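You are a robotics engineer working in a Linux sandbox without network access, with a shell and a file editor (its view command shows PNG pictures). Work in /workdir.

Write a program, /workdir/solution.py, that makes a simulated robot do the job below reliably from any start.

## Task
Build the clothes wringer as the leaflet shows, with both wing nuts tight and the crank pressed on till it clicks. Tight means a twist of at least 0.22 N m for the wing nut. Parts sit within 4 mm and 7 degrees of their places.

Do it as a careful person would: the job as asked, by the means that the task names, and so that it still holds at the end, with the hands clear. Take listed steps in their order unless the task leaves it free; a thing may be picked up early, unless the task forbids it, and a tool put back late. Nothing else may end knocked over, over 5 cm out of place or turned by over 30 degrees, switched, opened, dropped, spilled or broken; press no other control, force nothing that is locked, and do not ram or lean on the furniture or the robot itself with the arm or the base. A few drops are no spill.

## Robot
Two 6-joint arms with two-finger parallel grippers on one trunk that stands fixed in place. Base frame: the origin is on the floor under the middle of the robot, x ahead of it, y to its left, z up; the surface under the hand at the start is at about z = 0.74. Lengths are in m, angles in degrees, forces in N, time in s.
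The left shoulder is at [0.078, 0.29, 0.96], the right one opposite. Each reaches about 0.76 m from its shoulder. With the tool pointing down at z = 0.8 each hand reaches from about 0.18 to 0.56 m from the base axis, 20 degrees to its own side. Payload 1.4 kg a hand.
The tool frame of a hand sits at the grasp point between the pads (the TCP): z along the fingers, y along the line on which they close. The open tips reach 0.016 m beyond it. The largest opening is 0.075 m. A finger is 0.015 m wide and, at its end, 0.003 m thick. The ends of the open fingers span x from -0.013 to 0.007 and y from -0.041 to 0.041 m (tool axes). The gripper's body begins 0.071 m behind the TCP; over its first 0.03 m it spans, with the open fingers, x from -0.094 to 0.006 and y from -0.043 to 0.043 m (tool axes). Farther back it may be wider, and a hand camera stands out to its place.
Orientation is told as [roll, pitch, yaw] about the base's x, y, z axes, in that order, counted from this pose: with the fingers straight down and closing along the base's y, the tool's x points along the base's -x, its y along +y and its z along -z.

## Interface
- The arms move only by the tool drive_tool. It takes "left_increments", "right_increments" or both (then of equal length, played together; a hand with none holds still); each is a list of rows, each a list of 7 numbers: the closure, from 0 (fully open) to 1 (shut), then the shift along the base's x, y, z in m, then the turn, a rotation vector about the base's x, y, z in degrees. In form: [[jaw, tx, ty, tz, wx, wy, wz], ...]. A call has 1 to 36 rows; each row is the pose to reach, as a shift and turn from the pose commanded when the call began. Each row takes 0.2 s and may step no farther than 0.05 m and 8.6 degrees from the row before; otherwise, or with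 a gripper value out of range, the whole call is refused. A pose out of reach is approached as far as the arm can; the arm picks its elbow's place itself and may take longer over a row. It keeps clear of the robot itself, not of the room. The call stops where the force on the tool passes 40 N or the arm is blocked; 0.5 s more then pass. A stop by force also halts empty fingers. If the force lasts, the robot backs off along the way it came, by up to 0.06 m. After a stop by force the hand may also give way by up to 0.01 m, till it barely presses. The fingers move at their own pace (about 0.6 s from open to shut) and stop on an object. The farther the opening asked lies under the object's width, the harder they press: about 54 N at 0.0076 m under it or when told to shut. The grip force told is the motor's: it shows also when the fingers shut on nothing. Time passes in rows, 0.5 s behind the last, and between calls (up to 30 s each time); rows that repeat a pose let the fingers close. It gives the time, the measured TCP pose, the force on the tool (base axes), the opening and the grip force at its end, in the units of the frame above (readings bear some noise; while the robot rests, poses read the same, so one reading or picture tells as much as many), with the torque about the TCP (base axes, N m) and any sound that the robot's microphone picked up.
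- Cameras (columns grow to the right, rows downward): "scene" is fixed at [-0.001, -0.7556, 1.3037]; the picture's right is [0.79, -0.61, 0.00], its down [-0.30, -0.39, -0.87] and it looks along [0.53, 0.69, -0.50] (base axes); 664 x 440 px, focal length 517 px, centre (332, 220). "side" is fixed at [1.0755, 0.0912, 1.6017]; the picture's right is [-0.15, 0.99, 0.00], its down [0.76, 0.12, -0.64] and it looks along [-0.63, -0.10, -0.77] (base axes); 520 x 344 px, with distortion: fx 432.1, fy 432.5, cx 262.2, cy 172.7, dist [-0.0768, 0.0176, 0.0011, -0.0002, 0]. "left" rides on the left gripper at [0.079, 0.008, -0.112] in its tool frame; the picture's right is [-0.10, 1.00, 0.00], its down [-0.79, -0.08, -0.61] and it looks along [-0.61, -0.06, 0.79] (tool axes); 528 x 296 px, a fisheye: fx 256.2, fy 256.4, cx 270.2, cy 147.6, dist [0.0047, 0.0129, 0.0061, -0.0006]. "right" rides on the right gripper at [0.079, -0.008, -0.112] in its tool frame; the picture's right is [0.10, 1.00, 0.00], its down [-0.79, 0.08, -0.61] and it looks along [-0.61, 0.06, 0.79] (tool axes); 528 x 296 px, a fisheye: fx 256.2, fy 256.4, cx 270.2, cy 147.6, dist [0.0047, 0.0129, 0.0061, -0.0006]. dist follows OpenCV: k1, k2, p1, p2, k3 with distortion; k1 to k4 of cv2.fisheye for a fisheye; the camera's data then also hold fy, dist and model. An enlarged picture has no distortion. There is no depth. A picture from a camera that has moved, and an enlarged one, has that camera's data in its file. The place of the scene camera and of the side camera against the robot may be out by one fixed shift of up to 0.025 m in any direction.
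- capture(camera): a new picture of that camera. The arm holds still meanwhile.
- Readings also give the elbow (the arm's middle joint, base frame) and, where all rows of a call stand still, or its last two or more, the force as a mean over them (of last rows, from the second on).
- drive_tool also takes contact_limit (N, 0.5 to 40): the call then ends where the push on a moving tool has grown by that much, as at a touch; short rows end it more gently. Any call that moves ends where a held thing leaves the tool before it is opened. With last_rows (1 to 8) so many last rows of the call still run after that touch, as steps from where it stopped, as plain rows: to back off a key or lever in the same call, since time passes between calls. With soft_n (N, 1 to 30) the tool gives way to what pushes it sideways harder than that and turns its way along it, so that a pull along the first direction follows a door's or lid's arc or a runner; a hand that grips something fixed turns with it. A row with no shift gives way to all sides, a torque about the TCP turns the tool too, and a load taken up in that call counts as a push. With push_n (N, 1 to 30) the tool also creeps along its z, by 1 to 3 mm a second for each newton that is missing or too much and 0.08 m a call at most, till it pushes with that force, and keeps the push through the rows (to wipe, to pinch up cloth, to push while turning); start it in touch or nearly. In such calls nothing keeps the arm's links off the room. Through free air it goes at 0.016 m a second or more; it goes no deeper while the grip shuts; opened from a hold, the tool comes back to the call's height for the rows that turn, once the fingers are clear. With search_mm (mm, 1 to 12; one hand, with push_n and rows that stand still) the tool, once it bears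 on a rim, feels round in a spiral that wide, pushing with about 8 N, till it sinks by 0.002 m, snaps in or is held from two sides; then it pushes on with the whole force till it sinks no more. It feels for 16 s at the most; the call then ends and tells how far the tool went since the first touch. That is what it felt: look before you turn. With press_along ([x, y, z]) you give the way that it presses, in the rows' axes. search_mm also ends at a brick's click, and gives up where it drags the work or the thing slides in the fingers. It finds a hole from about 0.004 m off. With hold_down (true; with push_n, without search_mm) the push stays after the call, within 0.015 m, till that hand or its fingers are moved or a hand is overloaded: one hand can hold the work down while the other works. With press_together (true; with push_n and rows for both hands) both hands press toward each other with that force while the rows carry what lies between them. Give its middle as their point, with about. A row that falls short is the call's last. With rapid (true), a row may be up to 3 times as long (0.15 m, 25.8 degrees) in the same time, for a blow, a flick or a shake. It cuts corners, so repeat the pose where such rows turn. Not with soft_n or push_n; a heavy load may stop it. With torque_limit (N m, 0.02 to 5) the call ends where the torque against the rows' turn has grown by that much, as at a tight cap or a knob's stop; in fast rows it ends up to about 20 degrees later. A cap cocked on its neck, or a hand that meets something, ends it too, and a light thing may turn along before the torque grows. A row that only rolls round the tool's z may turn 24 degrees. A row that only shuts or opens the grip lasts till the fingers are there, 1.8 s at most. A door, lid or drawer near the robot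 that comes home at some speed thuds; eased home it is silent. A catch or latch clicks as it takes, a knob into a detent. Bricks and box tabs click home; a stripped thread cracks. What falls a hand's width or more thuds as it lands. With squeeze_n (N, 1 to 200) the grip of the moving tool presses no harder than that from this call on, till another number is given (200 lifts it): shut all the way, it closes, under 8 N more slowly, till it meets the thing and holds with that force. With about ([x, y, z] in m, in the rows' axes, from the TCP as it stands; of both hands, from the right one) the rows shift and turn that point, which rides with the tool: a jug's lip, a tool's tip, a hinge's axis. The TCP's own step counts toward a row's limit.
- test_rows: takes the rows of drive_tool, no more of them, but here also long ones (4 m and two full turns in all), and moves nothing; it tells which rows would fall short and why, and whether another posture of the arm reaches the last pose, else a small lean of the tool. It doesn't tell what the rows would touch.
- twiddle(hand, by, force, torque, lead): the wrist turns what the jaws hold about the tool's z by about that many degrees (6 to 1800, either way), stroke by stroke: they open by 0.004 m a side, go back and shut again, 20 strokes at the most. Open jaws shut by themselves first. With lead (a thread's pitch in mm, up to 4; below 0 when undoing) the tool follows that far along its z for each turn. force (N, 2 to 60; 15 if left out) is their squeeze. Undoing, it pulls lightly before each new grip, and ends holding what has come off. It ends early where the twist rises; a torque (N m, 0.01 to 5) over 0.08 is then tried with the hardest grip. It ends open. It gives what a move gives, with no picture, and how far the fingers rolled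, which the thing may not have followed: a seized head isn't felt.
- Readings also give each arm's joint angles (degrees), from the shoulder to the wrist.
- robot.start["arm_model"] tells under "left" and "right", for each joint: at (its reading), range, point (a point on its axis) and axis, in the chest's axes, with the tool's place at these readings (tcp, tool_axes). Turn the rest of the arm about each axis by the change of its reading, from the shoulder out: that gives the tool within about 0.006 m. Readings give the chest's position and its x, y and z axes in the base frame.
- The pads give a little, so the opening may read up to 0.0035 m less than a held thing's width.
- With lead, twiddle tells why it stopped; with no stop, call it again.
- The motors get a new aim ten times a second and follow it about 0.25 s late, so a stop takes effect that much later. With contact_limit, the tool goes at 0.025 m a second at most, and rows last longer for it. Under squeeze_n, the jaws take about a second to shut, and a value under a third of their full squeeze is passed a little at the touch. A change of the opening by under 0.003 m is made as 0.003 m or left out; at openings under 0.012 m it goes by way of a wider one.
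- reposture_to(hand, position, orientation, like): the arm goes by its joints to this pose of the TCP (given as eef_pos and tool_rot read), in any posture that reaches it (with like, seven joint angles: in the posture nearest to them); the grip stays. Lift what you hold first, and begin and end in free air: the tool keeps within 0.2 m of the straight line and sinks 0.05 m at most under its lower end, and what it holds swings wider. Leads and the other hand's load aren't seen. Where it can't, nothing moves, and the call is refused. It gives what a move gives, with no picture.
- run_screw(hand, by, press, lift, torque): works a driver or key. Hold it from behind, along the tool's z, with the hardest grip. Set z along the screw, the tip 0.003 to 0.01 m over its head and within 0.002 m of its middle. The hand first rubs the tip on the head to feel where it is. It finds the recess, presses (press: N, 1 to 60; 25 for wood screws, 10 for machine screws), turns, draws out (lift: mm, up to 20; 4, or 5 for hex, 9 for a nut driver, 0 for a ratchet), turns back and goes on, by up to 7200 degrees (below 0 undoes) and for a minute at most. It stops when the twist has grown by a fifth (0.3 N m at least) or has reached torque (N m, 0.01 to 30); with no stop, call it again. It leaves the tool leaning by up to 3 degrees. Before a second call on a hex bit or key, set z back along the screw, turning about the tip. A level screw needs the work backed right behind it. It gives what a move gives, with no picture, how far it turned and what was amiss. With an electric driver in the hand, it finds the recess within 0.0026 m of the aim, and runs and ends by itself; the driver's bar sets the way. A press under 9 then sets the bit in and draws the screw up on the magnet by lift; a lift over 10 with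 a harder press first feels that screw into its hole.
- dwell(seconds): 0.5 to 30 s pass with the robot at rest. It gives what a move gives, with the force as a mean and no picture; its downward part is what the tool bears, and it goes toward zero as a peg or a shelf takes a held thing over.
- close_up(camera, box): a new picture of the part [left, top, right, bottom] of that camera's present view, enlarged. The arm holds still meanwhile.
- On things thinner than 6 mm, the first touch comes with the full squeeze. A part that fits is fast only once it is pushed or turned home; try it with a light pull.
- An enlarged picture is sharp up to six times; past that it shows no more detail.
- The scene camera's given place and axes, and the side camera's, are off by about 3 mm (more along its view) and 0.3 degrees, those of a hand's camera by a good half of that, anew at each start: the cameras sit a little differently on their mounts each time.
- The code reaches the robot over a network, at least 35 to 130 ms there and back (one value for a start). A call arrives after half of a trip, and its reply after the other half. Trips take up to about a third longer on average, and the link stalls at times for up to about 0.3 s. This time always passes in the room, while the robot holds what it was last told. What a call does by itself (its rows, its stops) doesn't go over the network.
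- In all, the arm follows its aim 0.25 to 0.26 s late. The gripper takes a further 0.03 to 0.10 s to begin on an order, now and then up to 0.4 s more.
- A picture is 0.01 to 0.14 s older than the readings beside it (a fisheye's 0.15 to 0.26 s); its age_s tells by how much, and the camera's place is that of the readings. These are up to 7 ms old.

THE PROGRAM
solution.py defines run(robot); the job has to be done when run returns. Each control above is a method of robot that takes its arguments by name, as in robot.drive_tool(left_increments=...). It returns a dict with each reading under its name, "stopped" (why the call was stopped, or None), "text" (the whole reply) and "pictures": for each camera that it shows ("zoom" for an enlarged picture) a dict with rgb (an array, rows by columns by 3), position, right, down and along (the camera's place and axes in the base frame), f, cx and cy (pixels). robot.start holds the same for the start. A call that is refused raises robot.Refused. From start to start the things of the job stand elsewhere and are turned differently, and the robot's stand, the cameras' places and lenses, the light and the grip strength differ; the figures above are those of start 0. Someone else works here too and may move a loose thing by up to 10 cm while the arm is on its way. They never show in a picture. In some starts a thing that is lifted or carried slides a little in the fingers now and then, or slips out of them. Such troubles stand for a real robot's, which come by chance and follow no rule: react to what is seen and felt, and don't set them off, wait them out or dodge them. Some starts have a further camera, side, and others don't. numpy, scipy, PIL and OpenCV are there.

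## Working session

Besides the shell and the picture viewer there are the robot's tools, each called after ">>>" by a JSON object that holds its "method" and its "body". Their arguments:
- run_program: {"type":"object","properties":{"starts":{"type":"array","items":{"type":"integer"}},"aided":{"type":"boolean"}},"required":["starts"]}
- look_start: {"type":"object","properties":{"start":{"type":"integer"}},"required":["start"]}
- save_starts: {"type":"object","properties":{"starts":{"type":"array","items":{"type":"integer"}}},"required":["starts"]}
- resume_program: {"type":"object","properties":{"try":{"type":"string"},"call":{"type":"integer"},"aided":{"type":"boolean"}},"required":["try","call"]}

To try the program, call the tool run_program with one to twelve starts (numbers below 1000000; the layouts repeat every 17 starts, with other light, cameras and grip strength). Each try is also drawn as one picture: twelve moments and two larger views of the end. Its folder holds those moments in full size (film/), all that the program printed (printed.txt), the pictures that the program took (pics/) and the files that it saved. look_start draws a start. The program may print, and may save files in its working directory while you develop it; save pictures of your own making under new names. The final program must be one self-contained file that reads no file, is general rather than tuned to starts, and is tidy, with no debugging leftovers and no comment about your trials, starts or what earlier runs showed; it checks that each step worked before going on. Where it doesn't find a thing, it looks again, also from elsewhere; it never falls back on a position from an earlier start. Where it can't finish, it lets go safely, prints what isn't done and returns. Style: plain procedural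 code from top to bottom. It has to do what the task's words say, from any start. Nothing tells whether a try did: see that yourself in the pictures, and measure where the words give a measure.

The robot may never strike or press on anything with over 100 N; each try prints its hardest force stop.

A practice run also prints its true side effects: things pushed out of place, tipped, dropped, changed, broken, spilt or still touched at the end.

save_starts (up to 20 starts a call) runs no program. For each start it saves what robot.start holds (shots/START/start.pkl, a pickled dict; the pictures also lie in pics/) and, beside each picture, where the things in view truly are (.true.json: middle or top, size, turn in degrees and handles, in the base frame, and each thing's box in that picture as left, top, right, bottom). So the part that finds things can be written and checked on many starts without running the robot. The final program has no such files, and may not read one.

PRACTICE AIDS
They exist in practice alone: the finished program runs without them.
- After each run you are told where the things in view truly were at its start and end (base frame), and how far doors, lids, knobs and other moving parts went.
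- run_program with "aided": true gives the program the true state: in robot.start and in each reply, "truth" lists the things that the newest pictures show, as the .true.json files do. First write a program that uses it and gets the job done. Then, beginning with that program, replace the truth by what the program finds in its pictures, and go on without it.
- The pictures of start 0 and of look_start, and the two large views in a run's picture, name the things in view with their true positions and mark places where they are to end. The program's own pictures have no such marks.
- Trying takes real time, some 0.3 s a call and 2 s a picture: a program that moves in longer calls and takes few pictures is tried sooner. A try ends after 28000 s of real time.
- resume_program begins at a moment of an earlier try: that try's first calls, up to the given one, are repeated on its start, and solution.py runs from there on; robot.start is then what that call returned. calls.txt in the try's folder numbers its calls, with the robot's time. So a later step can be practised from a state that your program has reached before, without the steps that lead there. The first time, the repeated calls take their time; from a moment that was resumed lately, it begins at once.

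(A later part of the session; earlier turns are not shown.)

```bash
cd /workdir; cat src/60_sight.py src/70_survey.py
```

```text
# ---------------------------------------------------------------- looking with the hands' cameras

GOOD_FIT = 0.42


def eye_of(arm):
    return apply(true_pose(arm), arm.mount[:3, 3])


def in_lens(arm, point):
    """Where the hand's fisheye shows a point, and whether that is within its picture."""
    local = apply(inverse(true_pose(arm) @ arm.mount), point)
    pixel = (arm.lens['cx'], arm.lens['cy']) + arm.lens['f'] * np.arctan2(np.hypot(*local[:2]), local[2]) * unit(local[:2])
    return pixel, ((pixel > 0) & (pixel < arm.lens['rgb'].shape[1::-1])).all()


def snap(arm, point, radius):
    """An enlarged picture of what lies within the radius of a point."""
    distance = np.linalg.norm(point - eye_of(arm))
    half = np.clip(arm.lens['f'] * np.arctan2(radius, distance), 25, 145)
    middle = in_lens(arm, point)[0].clip(half, np.array(arm.lens['rgb'].shape[1::-1]) - half)
    box = [int(edge) for edge in (*(middle - half), *(middle + half))]
    view = make_view(cell.robot.close_up(camera=arm.name, box=box)['pictures']['zoom'])
    view.arm, view.reading, view.width, view.other_arm = arm, arm.reading, arm.width, arm_bodies(other_arm(arm))
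    age_errors()
    update_view(view)
    return view


def update_view(view):
    tool = true_pose(view.arm, view.reading)
    view.pose = tool @ view.arm.mount
    view.screens = [(model, tool @ offset) for model, offset in gripper(view.width)[:3]] + view.other_arm + [(STAND, np.eye(4))]


def find_fingers(arm):
    """Corrects the camera's place on the hand from where it shows the fingers."""
    view = snap(arm, apply(true_pose(arm), -0.015 * Z), 0.06)
    view.pose, view.screens = arm.mount, [(HAND, np.eye(4))]
    fit = refine([view], gripper(arm.width)[:2], arm.mount[:3, 3], spread_of(2 * MM, 0.15), (14, 8, 4, 3))
    if fit.score > 0.3:
        arm.mount = inverse(fit.motion) @ arm.mount


def effects_on(thing, pivot):
    """How the filter's errors shift a thing's point and turn the thing."""
    effects = np.zeros((6, len(cell.errors)))
    if cell.frame in (thing, thing.holder):
        effects[:, FRAME_ERRORS] = carried(cell.frame.pose, pivot)
    elif thing.holder is not None:
        effects[:, thing.holder.errors] = error_effects(thing.holder, thing.holder.joints, pivot)
    if thing is cell.subject:
        effects[:, SUBJECT_ERRORS] = carried(place_of(thing) @ pose(thing.model.centre), pivot)
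    return effects


def doubt_against_frame(thing, pivot):
    effects = effects_on(thing, pivot) - effects_on(cell.frame, pivot)
    return effects @ cell.doubt @ effects.T


def take_up(thing, shift, degrees):
    """Makes the thing the subject, its pose in doubt by so much along and about the base's axes."""
    cell.subject = thing
    set_doubt(SUBJECT_ERRORS, spread_of(shift, degrees, place_of(thing)[:3, :3].T))


def upset(thing):
    """What the filter's doubt grows by if the frame or the subject has slid on the table or between the pads, or been shifted."""
    extra, errors = np.zeros_like(cell.doubt), FRAME_ERRORS if thing is cell.frame else SUBJECT_ERRORS
    if thing.holder in cell.arms:
        extra[errors, errors] = spread_of((6 * MM, 0.5 * MM, 6 * MM), (1, 10, 1), thing.pose[:3, :3].T)
    elif thing.holder is None and thing.model.size > 0.1:
        extra[errors, errors] = spread_of((8 * MM, 8 * MM, 0.1 * MM), (0.02, 0.02, 2), thing.pose[:3, :3].T)
    else:
        extra[errors, errors] = spread_of(6 * MM, min(10, 0.3 / thing.model.size))
    return extra


def fit_in(view, thing, doubt):
    """Fits a thing to the view near its expected pose. The evidence weighs the edges met against the surprise.

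    A roller's soft outline tells little of how it tips toward the camera.
    """
    place = place_of(thing)
    screens = bodies_of(other for other in cell.things if other is not thing)
    shown = visible_edges(view, thing.model, place, screens)
    pivot = apply(place, thing.model.points[shown].mean(0) if len(shown) else thing.model.centre)
    effects = effects_on(thing, pivot)
    effects[:, view.arm.errors] -= error_effects(view.arm, joints_for(view.arm, view.reading), pivot)
    expected = effects @ doubt @ effects.T
    fit = register(view, (thing.model, place), pivot, 2 * expected + spread_of(0.7 * MM, 0.3), screens)
    shift, spin = difference(fit.motion @ pose(pivot), pose(pivot))
    sight = view.pose[:3, 3] - pivot
    angles = 0.1 + 0.01 / thing.model.size + np.array([3, 3, 0]) * ('roller' in thing.kind)
    flaws = spread_of(np.linalg.norm(sight) * np.array([0.001, 0.001, 0.003]), angles, facing(unit(sight)))
    fit.twist, fit.effects, fit.doubt = np.r_[shift, np.radians(spin)], effects, doubt
    fit.weight = np.linalg.solve(np.eye(6) + fit.information @ (flaws + expected), fit.information)
    fit.evidence = fit.count * (fit.score - GOOD_FIT + 0.05 * (thing.kind == 'spring')) - fit.twist @ fit.weight @ fit.twist / 3
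    return fit


def learn(view, fit):
    """Updates the filter, and the poses that it looks after, with a fit."""
    linked = fit.doubt @ fit.effects.T
    cell.errors += linked @ fit.weight @ fit.twist
    cell.doubt = fit.doubt - linked @ fit.weight @ linked.T
    cell.doubt = (cell.doubt + cell.doubt.T) / 2
    for body, errors, centre in ((cell.frame, FRAME_ERRORS, 0), (cell.subject, SUBJECT_ERRORS, 1)):
        if body is not None:
            pivot, twist = pose(centre * body.model.centre), cell.errors[errors]
            body.pose = body.pose @ pivot @ pose(twist[:3], rot(np.degrees(twist[3:]))) @ inverse(pivot)
        cell.errors[errors] = 0
    cell.table = cell.frame.pose[2, 3]
    update_view(view)


def observe(view, thing, least=3):
    """Measures the frame or the subject in the view. Tells whether there was enough evidence of it."""
    fit = fit_in(view, thing, cell.doubt)
    if fit.count > 25 and (fit.score < 0.62 or fit.twist @ fit.weight @ fit.twist > 20):
        bolder = fit_in(view, thing, cell.doubt + upset(thing))
        bolder.evidence -= 6 + 0.06 * bolder.count
        fit = max(fit, bolder, key=lambda fit: fit.evidence)
    if fit.evidence > least:
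        learn(view, fit)
    return fit.evidence > least


def directions(leans, bearings):
    """Unit vectors that lean from the vertical by so many degrees, toward each of the bearings."""
    return [rot(Z, bearing) @ rot(Y, lean) @ Z for lean in leans for bearing in bearings]


def facing(side):
    """A rotation whose z axis points against the side."""
    return Rotation.align_vectors([-side], [Z])[0].as_matrix()


def look_from(arm, point, distance, sides, costs=None, avoid=()):
    """Moves the camera to see a point from one of the sides, the cheaper or else the earlier the better.

    Tells whether it could.
    """
    tools, merits = [], []
    for side, cost in zip(sides, np.linspace(0, 15, len(sides)) if costs is None else costs):
        for raised in (15, 5):
            tools += list(pose(point + distance * side, rot(side, np.arange(0, 360, 20)) @ facing(side) @ rot(X, -raised)))
            merits += [raised / 3 - cost] * 18
    tools = np.array(tools) @ inverse(arm.mount)
    joints = postures_for(arm, tools)
    merits += leeway(joints).clip(None, 12) - np.abs(joints - arm.joints).max(1) / 20 - np.abs(joints[:, 5]) / 15
    movers = gripper(arm.width) + [(thing.model, thing.pose) for thing in held_by(arm)]
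    usable = np.flatnonzero((leeway(joints) > 2) & (height_of(movers, tools) > cell.table + 0.03))
    usable = usable[clearance(movers, tools[usable], surroundings(arm) + list(avoid), 0.025) > 0.02]
    for index in usable[np.argsort(-merits[usable])][:30]:
        apart = clearance(arm_bodies(arm, tools[index], arm.width), np.eye(4)[None], avoid, 0.025)[0]
        postures = route(arm, tools[index]) if min(apart, room_along(arm, joints[[index]])[0]) > 0.018 else None
        if postures is not None:
            travel(arm, tools[index], postures)
            return True
    return False


def blur_from(eye, point, thing, screens):
    """The 6 x 6 spread that a close picture of a point, taken from the eye, would leave in a thing's pose."""
    view = SimpleNamespace(pose=pose(eye, facing(unit(eye - point))), f=264 / 0.06 * np.linalg.norm(eye - point), cx=264, cy=264,
                           rgb=np.empty((528, 528, 0)), screens=screens)
    place, information = place_of(thing), inverse(spread_of(0.02, 10))
    index = visible_edges(view, thing.model, place, bodies_of(other for other in cell.things if other is not thing), most=150)
    if len(index):
        points = apply(place, thing.model.points[index])
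        slopes = edge_slopes(view, points, edge_pixels(view, points, thing.model.tangents[index] @ place[:3, :3].T)[1], point)
        information += slopes.T @ slopes / 20
    return inverse(information)


def frame_in(view, yaws):
    """The best pose and score of the frame in a view of the whole table."""
    places = candidates(view, 'frame', turned([UPRIGHT], *yaws), cell.table, (0.25, -0.36), (0.85, 0.36))
    fits = [refine([view], [(FRAME, place)], apply(place, FRAME.centre), spread_of(0.015, (0.3, 0.3, 4)), (6, 4, 3))
            for place in places]
    return max(((fit.motion @ place, fit.score) for fit, place in zip(fits, places)), key=lambda entry: entry[1])


def in_frame(*point):
    return apply(cell.frame.pose, point)


def sight_frame(arm, bearing, leans=(50, 60, 40)):
    """Measures the frame, and with it the arm, from a good way off."""
    middle = in_frame(0, 0.04 * arm.side, 0.09)
    bearings = 180 - arm.side * (bearing + np.array([0, -15, 15, -30]))
    return look_from(arm, middle, 0.36, directions(leans, bearings)) and observe(snap(arm, middle, 0.17), cell.frame, 25)


def find_frame():
    """Finds the frame roughly with a fixed camera, then exactly with both hands' cameras."""
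    cell.frame = make_thing('frame', np.eye(4))
    cameras = [name for name in ('scene', 'side') if name in cell.robot.start['pictures']]
    for camera, yaws in [('scene', (-18, 19, 6))] + [(name, (-90, 90, 6)) for name in cameras]:
        height, width = cell.robot.start['pictures'][camera]['rgb'].shape[:2]
        view = make_view(cell.robot.close_up(camera=camera, box=[0, 0, width, height])['pictures']['zoom'])
        place, score = frame_in(view, yaws)
        if score > 0.5:
            put_frame(place, 0.025)
            cell.things = [cell.frame]
        for arm in cell.arms:
            park(arm)
        if score > 0.5 and all([calibrate(arm) for arm in cell.arms]):
            cell.fixtures.append((LEAFLET, cell.frame.pose))
            return
    raise RuntimeError('the frame was not found')


def regain_frame():
    """Measures the frame from afar, and finds it anew if it has been moved."""
    for arm in sorted(cell.arms, key=lambda arm: len(held_by(arm))):
        for bearing in (30, 0):
            if look_from(arm, in_frame(0, 0, 0.09), 0.42, directions((45, 55, 35), 180 - arm.side * (bearing + np.array([0, -15, 15])))):
                view = snap(arm, in_frame(0, 0, 0.09), 0.24)
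                if observe(view, cell.frame, 14):
                    return
                place, score = frame_in(view, (yaw_of(cell.frame.pose) - 24, yaw_of(cell.frame.pose) + 25, 6))
                believed = cell.frame.pose
                put_frame(place, 6 * MM)
                if observe(view, cell.frame, 14):
                    return
                cell.frame.pose = believed
        park(arm)
    raise RuntimeError('the frame was not found again')


def put_frame(place, doubt):
    cell.frame.pose = pose((*place[:2, 3], cell.table), rot(Z, yaw_of(place)))
    set_doubt(FRAME_ERRORS, spread_of((doubt, doubt, doubt / 8), (0.05, 0.05, 1)))


def yaw_of(place):
    return np.degrees(np.arctan2(place[1, 0], place[0, 0]))


def calibrate(arm):
    set_jaws(arm, OPENING)
    find_fingers(arm)
    seen = sum(sight_frame(arm, bearing) for bearing in (50, 5))
    park(arm)
    return seen > 0


def views_of(arm, point, distance, radius, leans, bearing):
    """A list with one view of a point from above, or an empty one if the camera can't get there."""
    if not look_from(arm, point, distance, directions(leans, 180 - arm.side * (bearing + np.array([0, -20, 20, -45, 45, 80])))):
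        return []
    view = snap(arm, point, radius)
    observe(view, cell.frame, 8)
    return [view]


def survey():
    """Finds the loose parts, which are laid out beside the frame and before it."""
    beside, before = [], []
    for arm in cell.arms:
        beside.append(views_of(arm, in_frame(-0.08, 0.31 * arm.side, 0.02), 0.47, 0.25, (35, 45, 25), 10)
                      + views_of(arm, in_frame(-0.17, 0.29 * arm.side, 0.02), 0.34, 0.17, (20, 30, 10), -10))
        before += views_of(arm, in_frame(-0.17, 0.12 * arm.side, 0.02), 0.3, 0.115, (20, 30, 10), 30)
        before += views_of(arm, in_frame(-0.17, 0, 0.02), 0.3, 0.115, (30, 20, 40), 50)
        park(arm)
    for view in sum(beside, before):
        update_view(view)
    find_large_parts([(in_frame(-0.165, 0, 0), before)], ['parts board'], 0.06)
    for board in cell.things[1:]:
        board.pose = resting(board.kind, rot(Z, yaw_of(board.pose)), middle_of(board), cell.table)
    find_large_parts([(in_frame(-0.07, 0.32 * arm.side, 0), views) for arm, views in zip(cell.arms, beside)], LARGE_PARTS, 0.17)
    find_small_parts(before, SMALL_PARTS)
    for kind in SMALL_PARTS + LARGE_PARTS:
        search(kind)


def forget_gone(views):
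    """Forgets the loose parts that the views should show but don't."""
    for thing in held_by(None):
        if thing.kind in SMALL_PARTS + LARGE_PARTS:
            others = bodies_of(other for other in cell.things if other is not thing)
            middle = apply(thing.pose, thing.model.centre)
            showing = [view for view in views if in_picture(view, project(view, middle), 60)
                       and view.f * thing.model.size / np.linalg.norm(middle - view.pose[:3, 3]) > 28
                       and not screened(others + view.screens, view.pose[:3, 3], middle[None])[0]]
            if len(showing) > 1 and not any(weigh([view], thing.kind, thing.pose, others, False).sightings for view in showing):
                forget(thing)


def forget(thing):
    cell.last_seen[thing.kind] = middle_of(thing)
    cell.things = [other for other in cell.things if other is not thing]
    cell.subject = None


def search(kind):
    """Looks for a lacking kind of part over all the table in reach, from where it was last seen outward."""
    distance, radius, step = (0.3, 0.125, 0.15) if kind in SMALL_PARTS else (0.42, 0.23, 0.27)
    near = np.r_[cell.last_seen.get(kind, in_frame(-0.17, 0, 0))[:2], cell.table + 0.02]
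    spots = block(np.arange(0.19 + step / 2, 0.72, step), np.arange(-0.54, 0.6, step), near[2:])
    for spot in [near, *spots[np.argsort(np.linalg.norm(spots - near, axis=1))]]:
        if not lacking(kind):
            break
        arm = min(cell.arms, key=lambda arm: np.linalg.norm(arm.foot - spot) + len(held_by(arm)))
        park(other_arm(arm))
        views = views_of(arm, spot, distance, radius, (20, 30, 10, 45), -10) + views_of(arm, spot, distance, radius, (35, 45, 25), 50)
        forget_gone(views)
        if kind in SMALL_PARTS:
            for toppled in (False, True):
                find_small_parts(views, SMALL_PARTS, toppled)
        else:
            find_large_parts([(spot, views)], LARGE_PARTS, 0.17, True)
```

```bash
cd /workdir; cat src/90_fitting.py src/95_job.py src/80_seats.py
```

```text
# ---------------------------------------------------------------- fitting parts into their seats

FASTENERS = {'wing nut': 7 * MM, 'crank': 10 * MM}
OVER_BEARINGS = 26 * MM


def site_points(seat, level):
    """The seat's sites with the part at that distance from its place."""
    return apply(cell.frame.pose, apply(seat.place, seat.sites) - level * seat.way)


def across(seat, vectors):
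    """The two components, in the frame's axes, that lie across the seat's way."""
    return np.delete(vectors, np.abs(seat.way).argmax(), axis=-1)


def vagueness(seat, spread):
    """How large a spread of a site's place is against the seat's aim, and along the way against 2 mm."""
    axes = cell.frame.pose[:3, :3]
    sizes = np.sqrt(np.diag(axes.T @ spread[:3, :3] @ axes))
    return max(*across(seat, sizes) / seat.aim, sizes @ np.abs(seat.way) / (2 * MM))


def vantages(arm, thing, seat, level):
    """For a near and a far look at a part before its seat: the point looked at, the distance, the sides and their costs.

    A side costs the more, the less it would tell of how the part lies to its seat, and if it has been tried.
    """
    points, screens = site_points(seat, level), arm_bodies(other_arm(arm))
    sides = directions((22, 40, 60, 78), 180 - arm.side * np.arange(-60, 121, 15))
    for distance in np.array([0.22, 0.29]) + 0.4 * np.ptp(points[:, 1]):
        eyes = points.mean(0) + distance * np.array(sides)
        costs = sum((10 * (np.linalg.norm(eyes - eye, axis=1) < 0.12) for eye in seat.eyes), np.zeros(len(eyes)))
        for point in points:
            belief = inverse(doubt_against_frame(thing, point) + spread_of(0.7 * MM, 0.3))
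            for number, eye in enumerate(eyes):
                blur = sum(blur_from(eye, point, body, screens) for body in (cell.frame, thing))
                costs[number] += 25 * np.log(vagueness(seat, inverse(belief + inverse(blur)))) / len(points)
        yield points.mean(0), distance, sides, costs


def post_camera(arm, seat, looks, avoid=()):
    """Brings a hand's camera to the first of the looks that it can reach. Tells whether there was one."""
    posted = any(look_from(arm, *look, avoid) for look in looks)
    seat.eyes += [eye_of(arm)] * posted
    return posted


def post_watcher(arm, thing, seat, level):
    """Has the other hand watch the held part and the frame, out of the working hand's way. Tells whether it sees the frame."""
    watcher, last = other_arm(arm), part_at(seat, seat.height) @ inverse(thing.pose)
    tools = [last, last @ pose(-0.06 * Z), shifted(last, 0.06 * Z)]
    if thing.kind == 'wing nut':
        tools += [about(cell.frame.pose @ seat.place, turn(Z, -angle)) @ last for angle in (STROKE / 2, STROKE)]
    avoid = [body for tool in tools for body in arm_bodies(arm, tool, 0.06)]
    for _ in range(2):
        if post_camera(watcher, seat, vantages(watcher, thing, seat, level), avoid):
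            if 'frame' in measure([watcher], thing, seat, level, 0.2) | measure([watcher], thing, seat, level):
                return True
    return False


def measure(cameras, thing, seat, level, radius=0.06):
    """Looks at the frame and the part at the seat's sites. Returns the kinds of those that were seen."""
    points = site_points(seat, level)
    seen = set()
    for camera in cameras:
        screens = bodies_of([cell.frame]) + [body for arm in cell.arms for body in arm_bodies(arm)[:3]]
        shown = [point for point in points if in_lens(camera, point)[1]
                 and screened(screens, eye_of(camera), point + block((-15, 15), (-15, 15), (5, 20)) * MM).mean() < 0.8]
        close = shown and radius < 0.1 and seat.kind != 'drip pan'
        for point, reach in [(point, radius) for point in shown] if close else [(points.mean(0), 0.2)]:
            view = snap(camera, point, reach)
            seen |= {body.kind for body, least in ((cell.frame, 6), (thing, 3)) if observe(view, body, least)}
    return seen


def part_at(seat, level):
    """The pose that is aimed at for the part at that distance from its place."""
    return cell.frame.pose @ shifted(seat.goal, seat.aside - level * seat.way)


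def offsets(thing, seat, level):
    """How far the part's sites lie from where they are aimed at for a level, in the frame's axes."""
    symmetry = min(symmetries(thing.kind), key=lambda symmetry: gap(seat.place @ symmetry, seat.goal)[1])
    sites = apply(inverse(symmetry), seat.sites)
    return (apply(place_of(thing), sites) - apply(part_at(seat, level), sites)) @ cell.frame.pose[:3, :3]


def level_of(thing, seat):
    """How far the part's hindmost site has still to go."""
    return (-offsets(thing, seat, 0) @ seat.way).max()


def line_up(arm, thing, seat, cameras, level):
    for _ in range(6):
        tool = part_at(seat, level) @ inverse(thing.pose)
        if clearance(gripper(arm.width), tool[None], obstacles_for(thing))[0] < -MM:
            raise RuntimeError(f'the {thing.kind} has shifted in the fingers')
        settle(arm, tool, cell.frame.pose[:3, :3] @ seat.way)
        if thing.kind not in measure(cameras, thing, seat, level):
            check_hold(arm, thing)
        if (np.abs(across(seat, offsets(thing, seat, level))) < seat.aim).all():
            break


def rub(arm, thing, seat, radius):
    """Leads a plank round a small circle while it bears lightly on its pins, so that its holes drop over them."""
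    tool = part_at(seat, seat.mouth - 5 * MM) @ inverse(thing.pose)
    circle = [shifted(tool, radius * rot(Z, angle) @ X) for angle in range(0, 420, 30)]
    work(arm, circle + [tool] * 2, 0.002)


def ease_in(arm, thing, seat, cameras, level):
    """Moves the part on to a level, a large one with more pushes if it lags. Tells whether its guides have taken it."""
    way = cell.frame.pose[:3, :3] @ seat.way
    for push in range(4 if thing.kind in PLANKS else 1 + (thing.kind in LARGE_PARTS and thing.kind != 'crank')):
        if thing.kind in PLANKS and push and level_of(thing, seat) > seat.mouth - 4 * MM:
            rub(arm, thing, seat, (0.5 + 1.5 * push) * MM)
            work(arm, [part_at(seat, level) @ inverse(thing.pose)] * 2, 0.002)
        else:
            drive(arm, [shifted(arm.command, (level_of(thing, seat) - level) * way)] * 3, 0.002)
        measure(cameras, thing, seat, level)
        if level_of(thing, seat) < level + (2 + 3 * (push > 0)) * MM:
            break
    if thing.kind == 'wing nut':
        return start_thread(arm, seat, part_at(seat, seat.height) @ inverse(thing.pose))
    if thing.kind == 'crank':
        return slide_on(arm, thing, seat, cameras)
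    return level_of(thing, seat) < max(seat.mouth - 4 * MM, level + 2 * MM)


def slide_on(arm, crank, seat, cameras):
    """Pushes the held crank lightly along the shaft. Tells whether it got so far that it will hang there."""
    for force in (1.5, 3, 4.5, 6):
        if level_of(crank, seat) < seat.height:
            break
        arm.thrusts = [(crank.pose[:3, 3], force * cell.frame.pose[:3, 1])]
        drive(arm, [arm.command] * 3, 0.003)
        measure(cameras, crank, seat, seat.height)
    relax(arm)
    return level_of(crank, seat) < seat.height + 3 * MM


def lower(arm, distance):
    """Lowers a held part between its guides in short stretches, until it has gone so far or sticks."""
    start = true_pose(arm)
    for depth in np.linspace(0, distance, int(distance / 0.02) + 2)[1:]:
        target = shifted(start, -depth * Z)
        if work(arm, [target] * 2, 0.007) or gap(true_pose(arm), target)[0] > 0.008:
            return relax(arm)


def insert(arm, thing, seat):
    """Lines the held part up before its seat, eases it in as far as the height of its release and lets go.

    If it lands on its guides instead, it is lifted and tried again, aimed a little aside.
    """
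    def tool(level):
        return part_at(seat, level) @ inverse(thing.pose)

    park(other_arm(arm))
    seat.aside, hover, entered = np.zeros(3), seat.mouth + 4 * MM, max(seat.height, seat.mouth - 0.01)
    arm.tried.append(tool(seat.height))
    travel(arm, tool(hover + 0.014))
    check_hold(arm, thing)
    seen = measure([arm], thing, seat, hover + 0.014)
    cameras = [other_arm(arm)] * post_watcher(arm, thing, seat, hover + 0.014) + [arm]
    if 'frame' not in seen and len(cameras) < 2:
        raise RuntimeError('the frame is not seen where it was')
    for attempt in range(5):
        line_up(arm, thing, seat, cameras, hover)
        if ease_in(arm, thing, seat, cameras, entered):
            break
        miss = offsets(thing, seat, hover).mean(0) * (1 - np.abs(seat.way))
        seat.aside = rot(seat.way, 120) @ seat.aside if attempt else -seat.aim.mean() * unit(miss)
        glide(arm, shifted(true_pose(arm), -0.015 * cell.frame.pose[:3, :3] @ seat.way), pace=0.005)
        check_hold(arm, thing)
    else:
        raise RuntimeError(f'the {thing.kind} does not go in')
    seat.aside = np.zeros(3)
    if 'roller' in thing.kind:
        lower(arm, level_of(thing, seat) - OVER_BEARINGS - 0.014)
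        line_up(arm, thing, seat, cameras, OVER_BEARINGS)
        entered = OVER_BEARINGS
    if seat.height < entered and thing.kind != 'crank':
        lower(arm, np.clip(level_of(thing, seat), entered - 5 * MM, entered + 3 * MM) - seat.height)
    if thing.borne > 2:
        thing.borne = 0.0
        limit_sag(arm)
        drive(arm, [arm.command] * 2, 0.004)
    hand_over(thing, cell.frame)
    if thing.kind in FASTENERS:
        seat.goal = pose(seat.place[:3, 3], thing.pose[:3, :3])
    else:
        thing.pose = seat.goal = min(seat.place @ symmetries(thing.kind), key=lambda place: gap(place, seat.goal)[1])
    seat.part = thing
    let_go(arm, thing.width)
    check_seat(seat, cameras)


def sits(seat, cameras):
    """Whether the cameras show the part in its seat; a fastener need only be started."""
    thing, rest = seat.part, FASTENERS.get(seat.kind, 0)
    thing.pose = shifted(seat.goal, -rest / 2 * seat.way)
    doubt = 1.5 * MM + np.abs(seat.way) * rest / 3
    if thing.kind == 'wing nut':
        seen = any([look_at_nut(camera, thing, doubt) for camera in cameras])
    else:
        take_up(thing, doubt, 1.5)
        seen = thing.kind in measure(cameras, thing, seat, rest / 2)
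    upright = 'roller' in thing.kind or rest or abs(thing.pose[2, 2]) > np.cos(np.radians(6))
    shift = apply(thing.pose, thing.model.centre) - apply(seat.goal, thing.model.centre) if not rest else offsets(thing, seat, 0)[0]
    return (seen and upright and -3 * MM < level_of(thing, seat) < rest + 2.5 * MM
            and np.linalg.norm(across(seat, shift)) < 3.8 * MM and np.abs(across(seat, offsets(thing, seat, 0))).max() < 6 * MM)


def check_seat(seat, cameras):
    """Makes sure that the part sits, if need be by looks from elsewhere. If it doesn't, it is a loose part again."""
    def evidence(level):
        thing.pose = shifted(seat.goal, -level * seat.way)
        take_up(thing, 4 * MM, min(8, 0.4 / thing.model.size))
        return sum(fit_in(view, thing, cell.doubt).evidence for view in views)

    if cameras and sits(seat, cameras):
        return
    thing, views = seat.part, []
    arm = cell.arms[int(seat.place[1, 3] < 0)]
    for arm in (arm, arm, other_arm(arm)):
        thing.pose = shifted(seat.goal, -seat.mouth * seat.way)
        park(other_arm(arm))
        thing.pose = seat.goal
        take_up(thing, 4 * MM, 2)
        looks = list(vantages(arm, thing, seat, 0))
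        thing.pose = shifted(seat.goal, -seat.mouth * seat.way)
        if post_camera(arm, seat, looks):
            views.append(snap(arm, site_points(seat, seat.mouth / 2).mean(0), thing.model.size + seat.mouth / 2 + 0.03))
            observe(views[-1], cell.frame, 6)
            if sits(seat, [arm]):
                return
    evidence(max(np.arange(0, seat.mouth + 0.012, 0.008), key=evidence))
    seat.part = None
    if not sum(observe(view, thing, 8) for view in views):
        lose(thing, 'is not in its seat')
    hand_over(thing, None)
    raise RuntimeError(f'the {thing.kind} sits amiss')


# ---------------------------------------------------------------- the job

MOST_TROUBLES = 7
MOST_STEPS = 30


def held_things():
    return [thing for arm in cell.arms for thing in held_by(arm)]


def look_for(seat):
    """Searches the table for a missing part. If it isn't there, it may be in its seat after all, which is checked next."""
    search(seat.kind)
    if lacking(seat.kind):
        seat.part, seat.troubles = make_thing(seat.kind, seat.goal, cell.frame), seat.troubles + 3
        cell.things.append(seat.part)
        raise RuntimeError(f'a {seat.kind} is missing')


def advance(seat):
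    """Takes the next step toward filling a seat."""
    if seat.part is not None:
        if seat.kind == 'wing nut':
            tighten(seat)
        if seat.kind == 'crank':
            press_crank(seat)
        seat.done = True
    elif held_things():
        carry_on(held_things()[0], seat)
    elif lacking(seat.kind):
        look_for(seat)
    else:
        if seat.kind == 'crank':
            find_shaft(seat)
        loose = [thing for thing in held_by(None) if thing.kind == seat.kind]
        on_frame = [thing for thing in loose if middle_of(thing)[2] > cell.table + 0.06]
        pick_up(*choose_pick(on_frame or loose, seat))


def recover(seat):
    """After a trouble, finds out how things stand. A part that keeps giving trouble is laid down, to be taken anew."""
    for arm in cell.arms:
        relax(arm)
        for thing in held_by(arm):
            check_hold(arm, thing)
            if seat.troubles % 3 == 0:
                put_away(arm, thing)
        if not held_by(arm) and room_along(arm, [arm.joints])[0] < 0.01:
            let_go(arm, arm.width)
    regain_frame()
    if seat.part is not None:
        check_seat(seat, [])


def fill(seat):
    """Fills a seat step by step, and goes on from where things are if a step goes wrong."""
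    step = advance
    for arm in cell.arms:
        arm.tried = []
    for _ in range(MOST_STEPS):
        try:
            step(seat)
            step = advance
        except cell.mishaps as trouble:
            print(f'{seat.kind}: {trouble}')
            seat.troubles, step = seat.troubles + 1, recover
        if seat.done or seat.troubles > MOST_TROUBLES:
            break
    if not seat.done:
        raise RuntimeError(f'the {seat.kind} could not be fitted')


def clear_hand(arm):
    relax(arm)
    for thing in held_by(arm):
        put_away(arm, thing)
    park(arm)


def run(robot):
    set_up(robot)
    cell.seats = leaflet_seats()
    try:
        find_frame()
        survey()
        for seat in cell.seats:
            fill(seat)
    except cell.mishaps as trouble:
        print(f'Giving up: {trouble}')
    for arm in cell.arms:
        try:
            clear_hand(arm)
        except cell.mishaps as trouble:
            print(f'The {arm.name} hand is not clear: {trouble}')
    undone = [seat.kind for seat in cell.seats if not seat.done]
    print('Not done: ' + ', '.join(undone) if undone else 'The wringer is built.')


# ---------------------------------------------------------------- where the parts belong, in the frame's axes

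def make_seat(kind, point, mouth, heights, cost=0.0, way=-Z, sites=((0, 0, 0),), aim=(1.2, 0.5)):
    """A part's place, given in mm. Coming along the way, the part meets its guides at the mouth's distance from there.

    It may be let go at the heights, each mm of which has a cost; a release is (lean, cost, height). The sites are the points of the part that
    have to be brought within the aim, across and along the rollers.
    """
    releases = [(np.eye(4), cost * height, height * MM) for height in heights]
    place = pose(np.array(point) * MM)
    return SimpleNamespace(kind=kind, place=place, goal=place.copy(), mouth=mouth * MM, way=way, releases=releases,
                           sites=np.array(sites) * MM, aim=np.array(aim) * MM, part=None, done=False, troubles=0, eyes=[])


def pan_seat():
    seat = make_seat('drip pan', (0, 0, 12.5), 5, (1,), sites=((-50, 95, 0), (-50, -95, 0)), aim=(1.8, 1.8))
    seat.releases += [(about(pose(-0.05 * X), turn(Y, -lean)), lean / 10, MM) for lean in (10, 20, 30)]
    return seat


def board_seat(x):
    seat = make_seat('feed board', (x, 0, 97), 14.5, (1, 4, 7, 9), 0.2, sites=((0, 126, 0), (0, -126, 0)), aim=(1, 1))
    seat.releases += [(turn(Y, side * lean), cost, 9 * MM) for side in (1, -1) for lean, cost in ((6, 3.2), (12, 6))]
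    return seat


def leaflet_seats():
    """The seats in the order of the leaflet's steps."""
    ends = (126, -126)
    holes = [(0, y, 0) for y in ends]
    return [
        pan_seat(),
        *(make_seat('bottom bearing', (0, y, 70), 115, range(17, 100, 10), 0.05) for y in ends),
        make_seat('grey roller', (0, 0, 89.2), 108, (1,), sites=holes, aim=(3, 1.5)),
        *(make_seat('tall bearing', (0, y, 90), 95, range(1, 72, 10), 0.05) for y in ends),
        make_seat('cream roller', (0, 0, 134.2), 63, (1,), sites=holes, aim=(3, 1.5)),
        *(make_seat('pinned bearing', (0, y, 135), 50, (12, 18, 24, 30, 36), 0.05) for y in ends),
        *(make_seat('spring', (0, y, 153), 14, (2, 5, 8, 10), 0.2, aim=(1, 1)) for y in ends),
        make_seat('bridge', (0, 0, 185), 21, (1, 5, 9), 0.2, sites=((-20.7, 126, 0), (20.7, -126, 0)), aim=(0.7, 0.7)),
        *(make_seat('wing nut', (-20.7 * np.sign(y), y, 198), 8, (3.5,), aim=(0.7, 0.7)) for y in ends),
        board_seat(56.5),
        board_seat(-56.5),
        make_seat('crank', (0, -168, 89.2), 23, (6,), way=Y, sites=((0, 18, 0),), aim=(0.8, 0.8)),
    ]
```

```bash
cd /workdir; cat src/50_motion.py src/88_nuts.py
```

```text
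# ---------------------------------------------------------------- moving

def follow_play(arm, commands):
    """Keeps track of the side of its play on which each joint will lie after these commands."""
    motor = arm.joints
    for joints in joints_for(arm, np.array(commands)) - arm.sag:
        step = motor.clip(joints - LAG - 0.1, joints + LAG + 0.1) - motor
        motor, arm.play = motor + step, (arm.play + step / PLAY).clip(-1, 1)


def yielding(arm, joints, points, force):
    """By how many degrees the soft joints give way, in each of many postures, when a point of the hand pushes with a force."""
    links = link_poses(arm, joints)
    links[6] = links[6] @ pose(-TCP_ASIDE * X)
    torques = [(link[:, :3, :3] @ axis * np.cross(points - link[:, :3, 3], force)).sum(1) for link, axis in zip(links[1:], AXES)]
    return np.transpose(torques) / STIFFNESS


def braced(arm, commands):
    """The commands, changed by as much as the joints give way under the load that the hand bears or is to exert."""
    tools = np.array(commands)
    joints = joints_for(arm, tools)
    loads = [(apply(thing.pose, thing.model.centre), thing.borne * Z) for thing in held_by(arm)]
    loads += [(0 * Z, HAND_WEIGHT * Z)] + arm.thrusts
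    joints = joints + sum(yielding(arm, joints, apply(tools, point[None])[:, 0], force) for point, force in loads)
    return list(tool_at(arm, joints.clip(JOINT_LOW - 1, JOINT_HIGH + 1)))


def drive(arm, commands, pace=0.04, **options):
    """Leads the arm through commanded poses, at most pace (m) a row. Returns why it was stopped, if it was."""
    follow_play(arm, commands)
    path, corners = [], braced(arm, commands)
    for start, end in zip([arm.sent] + corners, corners):
        length, angle = gap(start, end)
        count = int(max(length / pace, angle / min(7.5, 400 * pace))) + 1
        path += [blend(start, end, step / count) for step in range(1, count + 1)]
    while path:
        count = next((n for n, place in enumerate(path) if n == 36 or gap(place, arm.sent)[1] > 95), len(path))
        closure = float(np.clip(1 - arm.opening / OPENING, 0, 1))
        rows = [[closure, *np.concatenate(difference(place, arm.sent)).tolist()] for place in path[:count]]
        reply = cell.robot.drive_tool(**{arm.name + '_increments': rows}, **options)
        take_readings(reply)
        if reply['stopped']:
            for either in cell.arms:
                either.command, either.sent, either.thrusts = either.reading, either.reading, []
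            return reply['stopped']
        if 'out of reach' in reply['text']:
            arm.command = tool_at(arm, arm.joints + arm.sag)
            arm.sent = braced(arm, [arm.command])[0]
            return 'a pose was out of reach'
        arm.sent, path = path[count - 1], path[count:]
    arm.command = commands[-1]
    return None


def drive_freely(arm, commands, pace=0.04):
    stopped = drive(arm, commands, pace)
    if stopped:
        raise RuntimeError(f'the {arm.name} arm was stopped: {stopped}')


def set_jaws(arm, opening, **options):
    arm.opening = min(opening, OPENING)
    drive(arm, [arm.command], **options)


def joint_line(start, end, step=5):
    return np.linspace(start, end, int(np.abs(end - start).max() / step) + 2)[1:]


def leading(arm, postures):
    """Commands that lead each joint by its sag and by the lag that its friction gives, and the joints' last ways."""
    ways = np.zeros(6)
    last, commands = arm.joints, []
    lead = joints_for(arm, arm.command) - arm.joints
    for joints in postures:
        moving = np.abs(joints - last) > 0.15
        ways, last = np.where(moving, np.sign(joints - last), ways), np.where(moving, joints, last)
        commands.append(tool_at(arm, joints + np.where(ways == 0, lead, arm.sag + ways * LAG)))
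    return commands, ways


def learn_sag(arm, missed):
    """Takes over most of what the joints missed, but little of a miss so wide that something must have been in the way."""
    arm.sag = arm.sag + 0.7 * missed / max(1, gap(tool_at(arm, arm.joints + missed), arm.reading)[0] / 0.008, np.abs(missed).max() / 5)


def limit_sag(arm):
    """A large sag only holds for the posture in which it was learnt."""
    arm.sag = arm.sag / max(1, np.abs(arm.sag).max())


def follow(arm, postures, pace=0.04):
    """Moves through joint postures in free air."""
    commands, ways = leading(arm, postures)
    drive_freely(arm, commands + commands[-1:], pace)
    if gap(arm.reading, tool_at(arm, postures[-1]))[0] > 0.02:
        relax(arm)
        raise RuntimeError(f'the {arm.name} arm fell short of its goal')
    learn_sag(arm, np.abs(ways) * (postures[-1] - arm.joints))


def glide(arm, *targets, pace=0.02):
    """Moves the tool along straight lines through true poses."""
    start, postures = arm.reading, []
    for target in targets:
        end = reading_for(arm, target)
        length, angle = gap(start, end)
        count = int(max(length / pace, angle / 6)) + 1
        postures += [joints_for(arm, blend(start, end, step / count)) for step in range(1, count + 1)]
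        start = end
    follow(arm, postures, 1.5 * pace)


def work(arm, targets, pace=0.04, **options):
    """Moves the tool through true poses while it is in touch with something. Returns why it was stopped, if it was."""
    return drive(arm, leading(arm, [joints_for(arm, reading_for(arm, target)) for target in targets])[0], pace, **options)


def relax(arm):
    """Takes the push off the tool where it stands."""
    arm.thrusts = []
    limit_sag(arm)
    drive(arm, [tool_at(arm, arm.joints + arm.sag)] * 2, 0.01)


def settle(arm, target, way=-Z, run_up=0.014):
    """Brings the tool to a true pose with a slow run-up along the way.

    The joints stick, slip and have play. They only come to rest alike if they always arrive from the same side.
    """
    wanted = reading_for(arm, target)
    run = joints_for(arm, wanted) - joints_for(arm, shifted(wanted, -run_up * way))
    ways = np.where(np.abs(run) > 0.1, np.sign(run), (1, 1, 1, 1, -1, -1))
    play, arm.play = arm.play, ways
    joints = joints_for(arm, reading_for(arm, target))
    arm.play = play
    run = ways * np.maximum(np.abs(run), 2 * PLAY + 0.25)
    aim = joints + arm.sag + ways * LAG
    start = aim - run - 2 * ways * LAG
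    drive_freely(arm, [tool_at(arm, posture) for posture in (start, start, *(aim - share * run for share in (0.7, 0.45, 0.25, 0.1, 0, 0)))])
    learn_sag(arm, joints - arm.joints)


def surroundings(arm, but=()):
    """The bodies that the arm must keep clear of."""
    things = [thing for thing in cell.things if thing.holder is not arm and not any(thing is other for other in but)]
    return bodies_of(things) + cell.fixtures + arm_bodies(other_arm(arm))


def height_of(movers, places):
    """The height of the movers' lowest corner at each place."""
    corners = np.vstack([apply(offset, model.corners) for model, offset in movers])
    return (places[:, 2, :3] @ corners.T).min(1) + places[:, 2, 3]


def room_along(arm, postures, width=None):
    """The clearance of the arm, with what it holds, at each of the postures."""
    links = link_poses(arm, np.array(postures))
    tools = true_pose(arm, links[6])
    movers = gripper(arm.width if width is None else width) + [(thing.model, thing.pose) for thing in held_by(arm)]
    obstacles = surroundings(arm)
    cap = 0.025
    return np.minimum.reduce([clearance(movers, tools, obstacles, cap), height_of(movers, tools) - cell.table - 8 * MM,
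                              clearance([(WRIST, np.eye(4))], links[4], obstacles, cap),
                              clearance([(FOREARM, np.eye(4))], links[3], arm_bodies(other_arm(arm)), cap)])


def wind_out(arm, reading):
    """Postures that lead from a pose toward the open space before the robot, each step to where there is most room."""
    steps, run = 0.016 * unit(np.delete(block(*[(-1, 0, 1)] * 3), 13, axis=0)), []
    way = unit((0.27, reading[1, 3] / 2 + 0.1 * arm.side, 1.1) - reading[:3, 3])
    for _ in range(20):
        postures = joints_for(arm, shifted(reading, steps))
        merits = 10 * np.log(room_along(arm, postures).clip(0, 0.02) + 2 * MM) + leeway(postures).clip(None, 3) + 250 * steps @ way
        reading = shifted(reading, steps[merits.argmax()])
        run.append(postures[merits.argmax()])
    return np.array(run)


def ways_off(arm, reading, winding):
    """Runs of postures that lead from a pose into more open space: straight, upward after a step aside, or winding."""
    back = -reading[:3, 2]
    homeward = unit((arm.foot - reading[:3, 3]) * (1, 1, 0))
    shifts = (0.04 * Z, 0.05 * back, 0.1 * Z, 0.07 * (Z + homeward), 0.11 * back, 0.18 * Z, 0.05 * Z - 0.12 * X,
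              0.1 * Z - 0.18 * X, 0.15 * Z + 0.1 * homeward, 0.25 * Z + 0.1 * homeward, 0.12 * Z + 0.2 * homeward)
    paths = [np.outer((0.25, 0.5, 0.75, 1), shift) for shift in shifts]
    paths += [step + np.outer((0, 0.05, 0.1, 0.15), Z) for step in (0.03 * X, -0.03 * X, 0.04 * back)]
    runs = [joints_for(arm, shifted(reading, path)) for path in paths]
    if winding:
        wound = wind_out(arm, reading)
        runs += [wound[:count] for count in (4, 8, 14, 20)]
    return [[]] + [list(run) for run in runs if leeway(run).min() > -3]


def route(arm, goal, worst=150):
    """The joint postures of a short and roomy way to a true pose, or None if all ways are worse than allowed."""
    start, end = arm.joints, joints_for(arm, reading_for(arm, goal))
    if leeway(end) < -4:
        return None
    ends = tool_at(arm, np.array([start, end]))
    tight = room_along(arm, [start, end])
    marks = np.array([(0, 0, 0), (0.05, 0, -0.06), (-0.05, 0.04, -0.06)])

    def lines(corners):
        return np.vstack([joint_line(a, b, 2.0) for a, b in zip(corners, corners[1:])])

    def length(corners):
        return np.abs(np.diff(corners, axis=0)[:, :4]).max(1).sum()

    def narrowness(corners, every=1):
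        """A cost for passing near things, other than by leaving or entering the two ends."""
        if len(corners) == 1:
            return 0.0
        postures = lines(corners)[::-every]
        away = np.linalg.norm(apply(tool_at(arm, postures), marks)[:, None] - apply(ends, marks), axis=3).max(2)
        room = room_along(arm, postures)
        least = room[room < (np.minimum(tight, 0.012) - 2.5 * MM + np.maximum(0.12 * away, 0.3 * away - 0.006)).min(1)].min(initial=0.02)
        return 1 / max(least + 2 * MM, 1e-9) - 1 / 0.022

    outs = [(run, narrowness(run)) for run in ([start] + run for run in ways_off(arm, ends[0], worst > 200))]
    ins = [(run, narrowness(run)) for run in (run[::-1] + [end] for run in ways_off(arm, ends[1], worst > 200))]
    plans = []
    for out, leaving in outs:
        for into, entering in ins:
            middle = (out[-1] + into[0]) / 2
            raised = np.r_[middle[0], -15, 80, 85, middle[4:]]
            for via in ([], [(middle + raised) / 2], [raised]):
                plans.append((length(out + via + into) + leaving + entering + 10 * len(via), out, via, into))
    best, limit = None, length([start, end]) + worst
    for cost, out, via, into in sorted(plans, key=lambda plan: plan[0]):
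        crossing = [out[-1], *via, into[0]]
        if cost < limit and cost + narrowness(crossing, 6) < limit and cost + narrowness(crossing) < limit:
            best, limit = out + via + into, cost + narrowness(crossing)
    return None if best is None else lines(best)


def travel(arm, goal, postures=None):
    """Moves along a route, the slower the less room it has."""
    for worst in (90, 1500):
        postures = route(arm, goal, worst) if postures is None else postures
    if postures is None:
        raise RuntimeError(f'no clear way for the {arm.name} arm')
    limit_sag(arm)
    postures = np.vstack([arm.joints, postures])
    points = tool_at(arm, postures)
    steps = np.array([max(length / 0.035, angle / 6.5) for length, angle in map(gap, points, points[1:])])
    room = minimum_filter1d(room_along(arm, postures), 4)[1:]
    times = np.r_[0, np.cumsum(steps / np.interp(room, (0.003, 0.012, 0.024), (0.16, 0.33, 1)))]
    moments = np.linspace(0, times[-1], int(times[-1]) + 2)[1:]
    follow(arm, np.column_stack([np.interp(moments, times, column) for column in postures.T]), 0.048)


def rest_pose(arm):
    return tool_pose((0.27, 0.42 * arm.side, 1.05), 20, 25 * arm.side)


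def park(arm):
    """Brings the arm to its rest, and before it the other one if that is in the way."""
    if gap(true_pose(arm), rest_pose(arm))[0] > 0.04:
        postures = route(arm, rest_pose(arm), 120)
        postures = route(arm, rest_pose(arm), 300) if postures is None else postures
        if postures is None and gap(true_pose(other_arm(arm)), rest_pose(other_arm(arm)))[0] > 0.04:
            travel(other_arm(arm), rest_pose(other_arm(arm)))
        travel(arm, rest_pose(arm), postures)


# ---------------------------------------------------------------- turning the wing nuts
# The studs are out of reach for an upright hand, so a nearly level hand swings about them in quarter turns.
# It holds the nut by the wings' ends and along the wings by turns.

PITCH = MM
TIGHT = 0.37
SWING_OPENING = 0.052


def swing_pose(nut, heading):
    """The tool's pose for holding a nut on its stud, for one heading of the hand or many."""
    return pose(place_of(nut)[:3, 3], rot(Z, heading)) @ tool_pose((2 * MM, 0, 14.5 * MM), 70)


def heading_of(arm):
    along = true_pose(arm)[:3, 2]
    return np.degrees(np.arctan2(along[1], along[0]))


def swing_end(arm, nut):
    """The heading at which the strokes end, so that they lie in the middle of the hand's room."""
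    headings = np.arange(-120, 121, 5)
    tools = swing_pose(nut, headings)
    free = reach_costs(arm, tools, [pose(0.03 * Z)]) < 1.5
    free &= clearance(gripper(SWING_OPENING)[2:], tools, surroundings(arm), 0.02) > 0.012
    if free.sum() < 20:
        raise RuntimeError('there is no room to turn the wing nut')
    return max(headings[free].min(), headings[free].mean() - 50)


def swing(arm, nut, heading, **options):
    start = heading_of(arm)
    return work(arm, swing_pose(nut, np.linspace(start, heading, int(abs(heading - start) / 7.2) + 2))[1:], **options)


def look_at_nut(arm, nut, doubt=0.4 * MM):
    """Measures a nut on its stud, however its wings stand. Tells whether it is there."""
    def evidence(yaw):
        nut.pose = expected @ turn(Z, yaw)
        take_up(nut, doubt, (0.5, 0.5, 10))
        return fit_in(view, nut, cell.doubt).evidence

    view, expected = snap(arm, middle_of(nut), 0.045), nut.pose
    observe(view, cell.frame, 6)
    evidence(max(range(-90, 90, 30), key=evidence))
    return observe(view, nut, 0)


def stroke(arm, nut, end):
    """Grips the nut and turns it toward a heading, in small steps once it bears. Tells whether it got tight."""
    set_jaws(arm, 0)
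    start, width, bearing = heading_of(arm), arm.width, False
    for _ in range(25):
        if bearing:
            stopped = swing(arm, nut, heading_of(arm) - 7)
        else:
            stopped = swing(arm, nut, end, torque_limit=0.25)
        twist = arm.torque[2] * (not stopped)
        bearing = stopped or twist > 0.15
        if twist > TIGHT or heading_of(arm) < end + 4 or arm.width < width - 1.2 * MM:
            break
    turned_by = heading_of(arm) - start
    nut.pose = shifted(nut.pose @ turn(Z, turned_by), turned_by / 360 * PITCH * Z)
    set_jaws(arm, SWING_OPENING)
    return twist > TIGHT


def tighten(seat):
    def next_heading():
        return end + 15 + (yaw_of(place_of(nut)) + 3 - end - 15) % 90

    nut, arm = seat.part, cell.arms[int(seat.place[1, 3] < 0)]
    park(other_arm(arm))
    set_jaws(arm, SWING_OPENING)
    end = swing_end(arm, nut)
    travel(arm, shifted(swing_pose(nut, next_heading()), 0.02 * Z))
    look_at_nut(arm, nut)
    glide(arm, swing_pose(nut, next_heading()), pace=0.007)
    for _ in range(45):
        seen = look_at_nut(arm, nut)
        if abs(next_heading() - heading_of(arm)) > 3:
            swing(arm, nut, next_heading())
        if not seen or stroke(arm, nut, end):
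            break
        swing(arm, nut, next_heading())
    else:
        seen = False
    tight = seen and look_at_nut(arm, nut) and nut.pose[2, 3] < seat.place[2, 3] + 2 * MM
    let_go(arm, SWING_OPENING)
    if not tight:
        raise RuntimeError('the wing nut is not tight')


def start_thread(arm, seat, tool):
    """Gives the held nut its first quarter turn. Tells whether it then withstands a light pull."""
    work(arm, [about(cell.frame.pose @ seat.place, turn(Z, -angle)) @ tool for angle in np.linspace(0, STROKE, 13)[1:]])
    height = arm.reading[2, 3]
    drive(arm, [shifted(arm.command, 0.01 * Z)] * 2, 0.004)
    caught = arm.reading[2, 3] < height + 3 * MM
    if caught:
        drive(arm, [shifted(arm.command, -0.008 * Z)], 0.004)
    return caught
```

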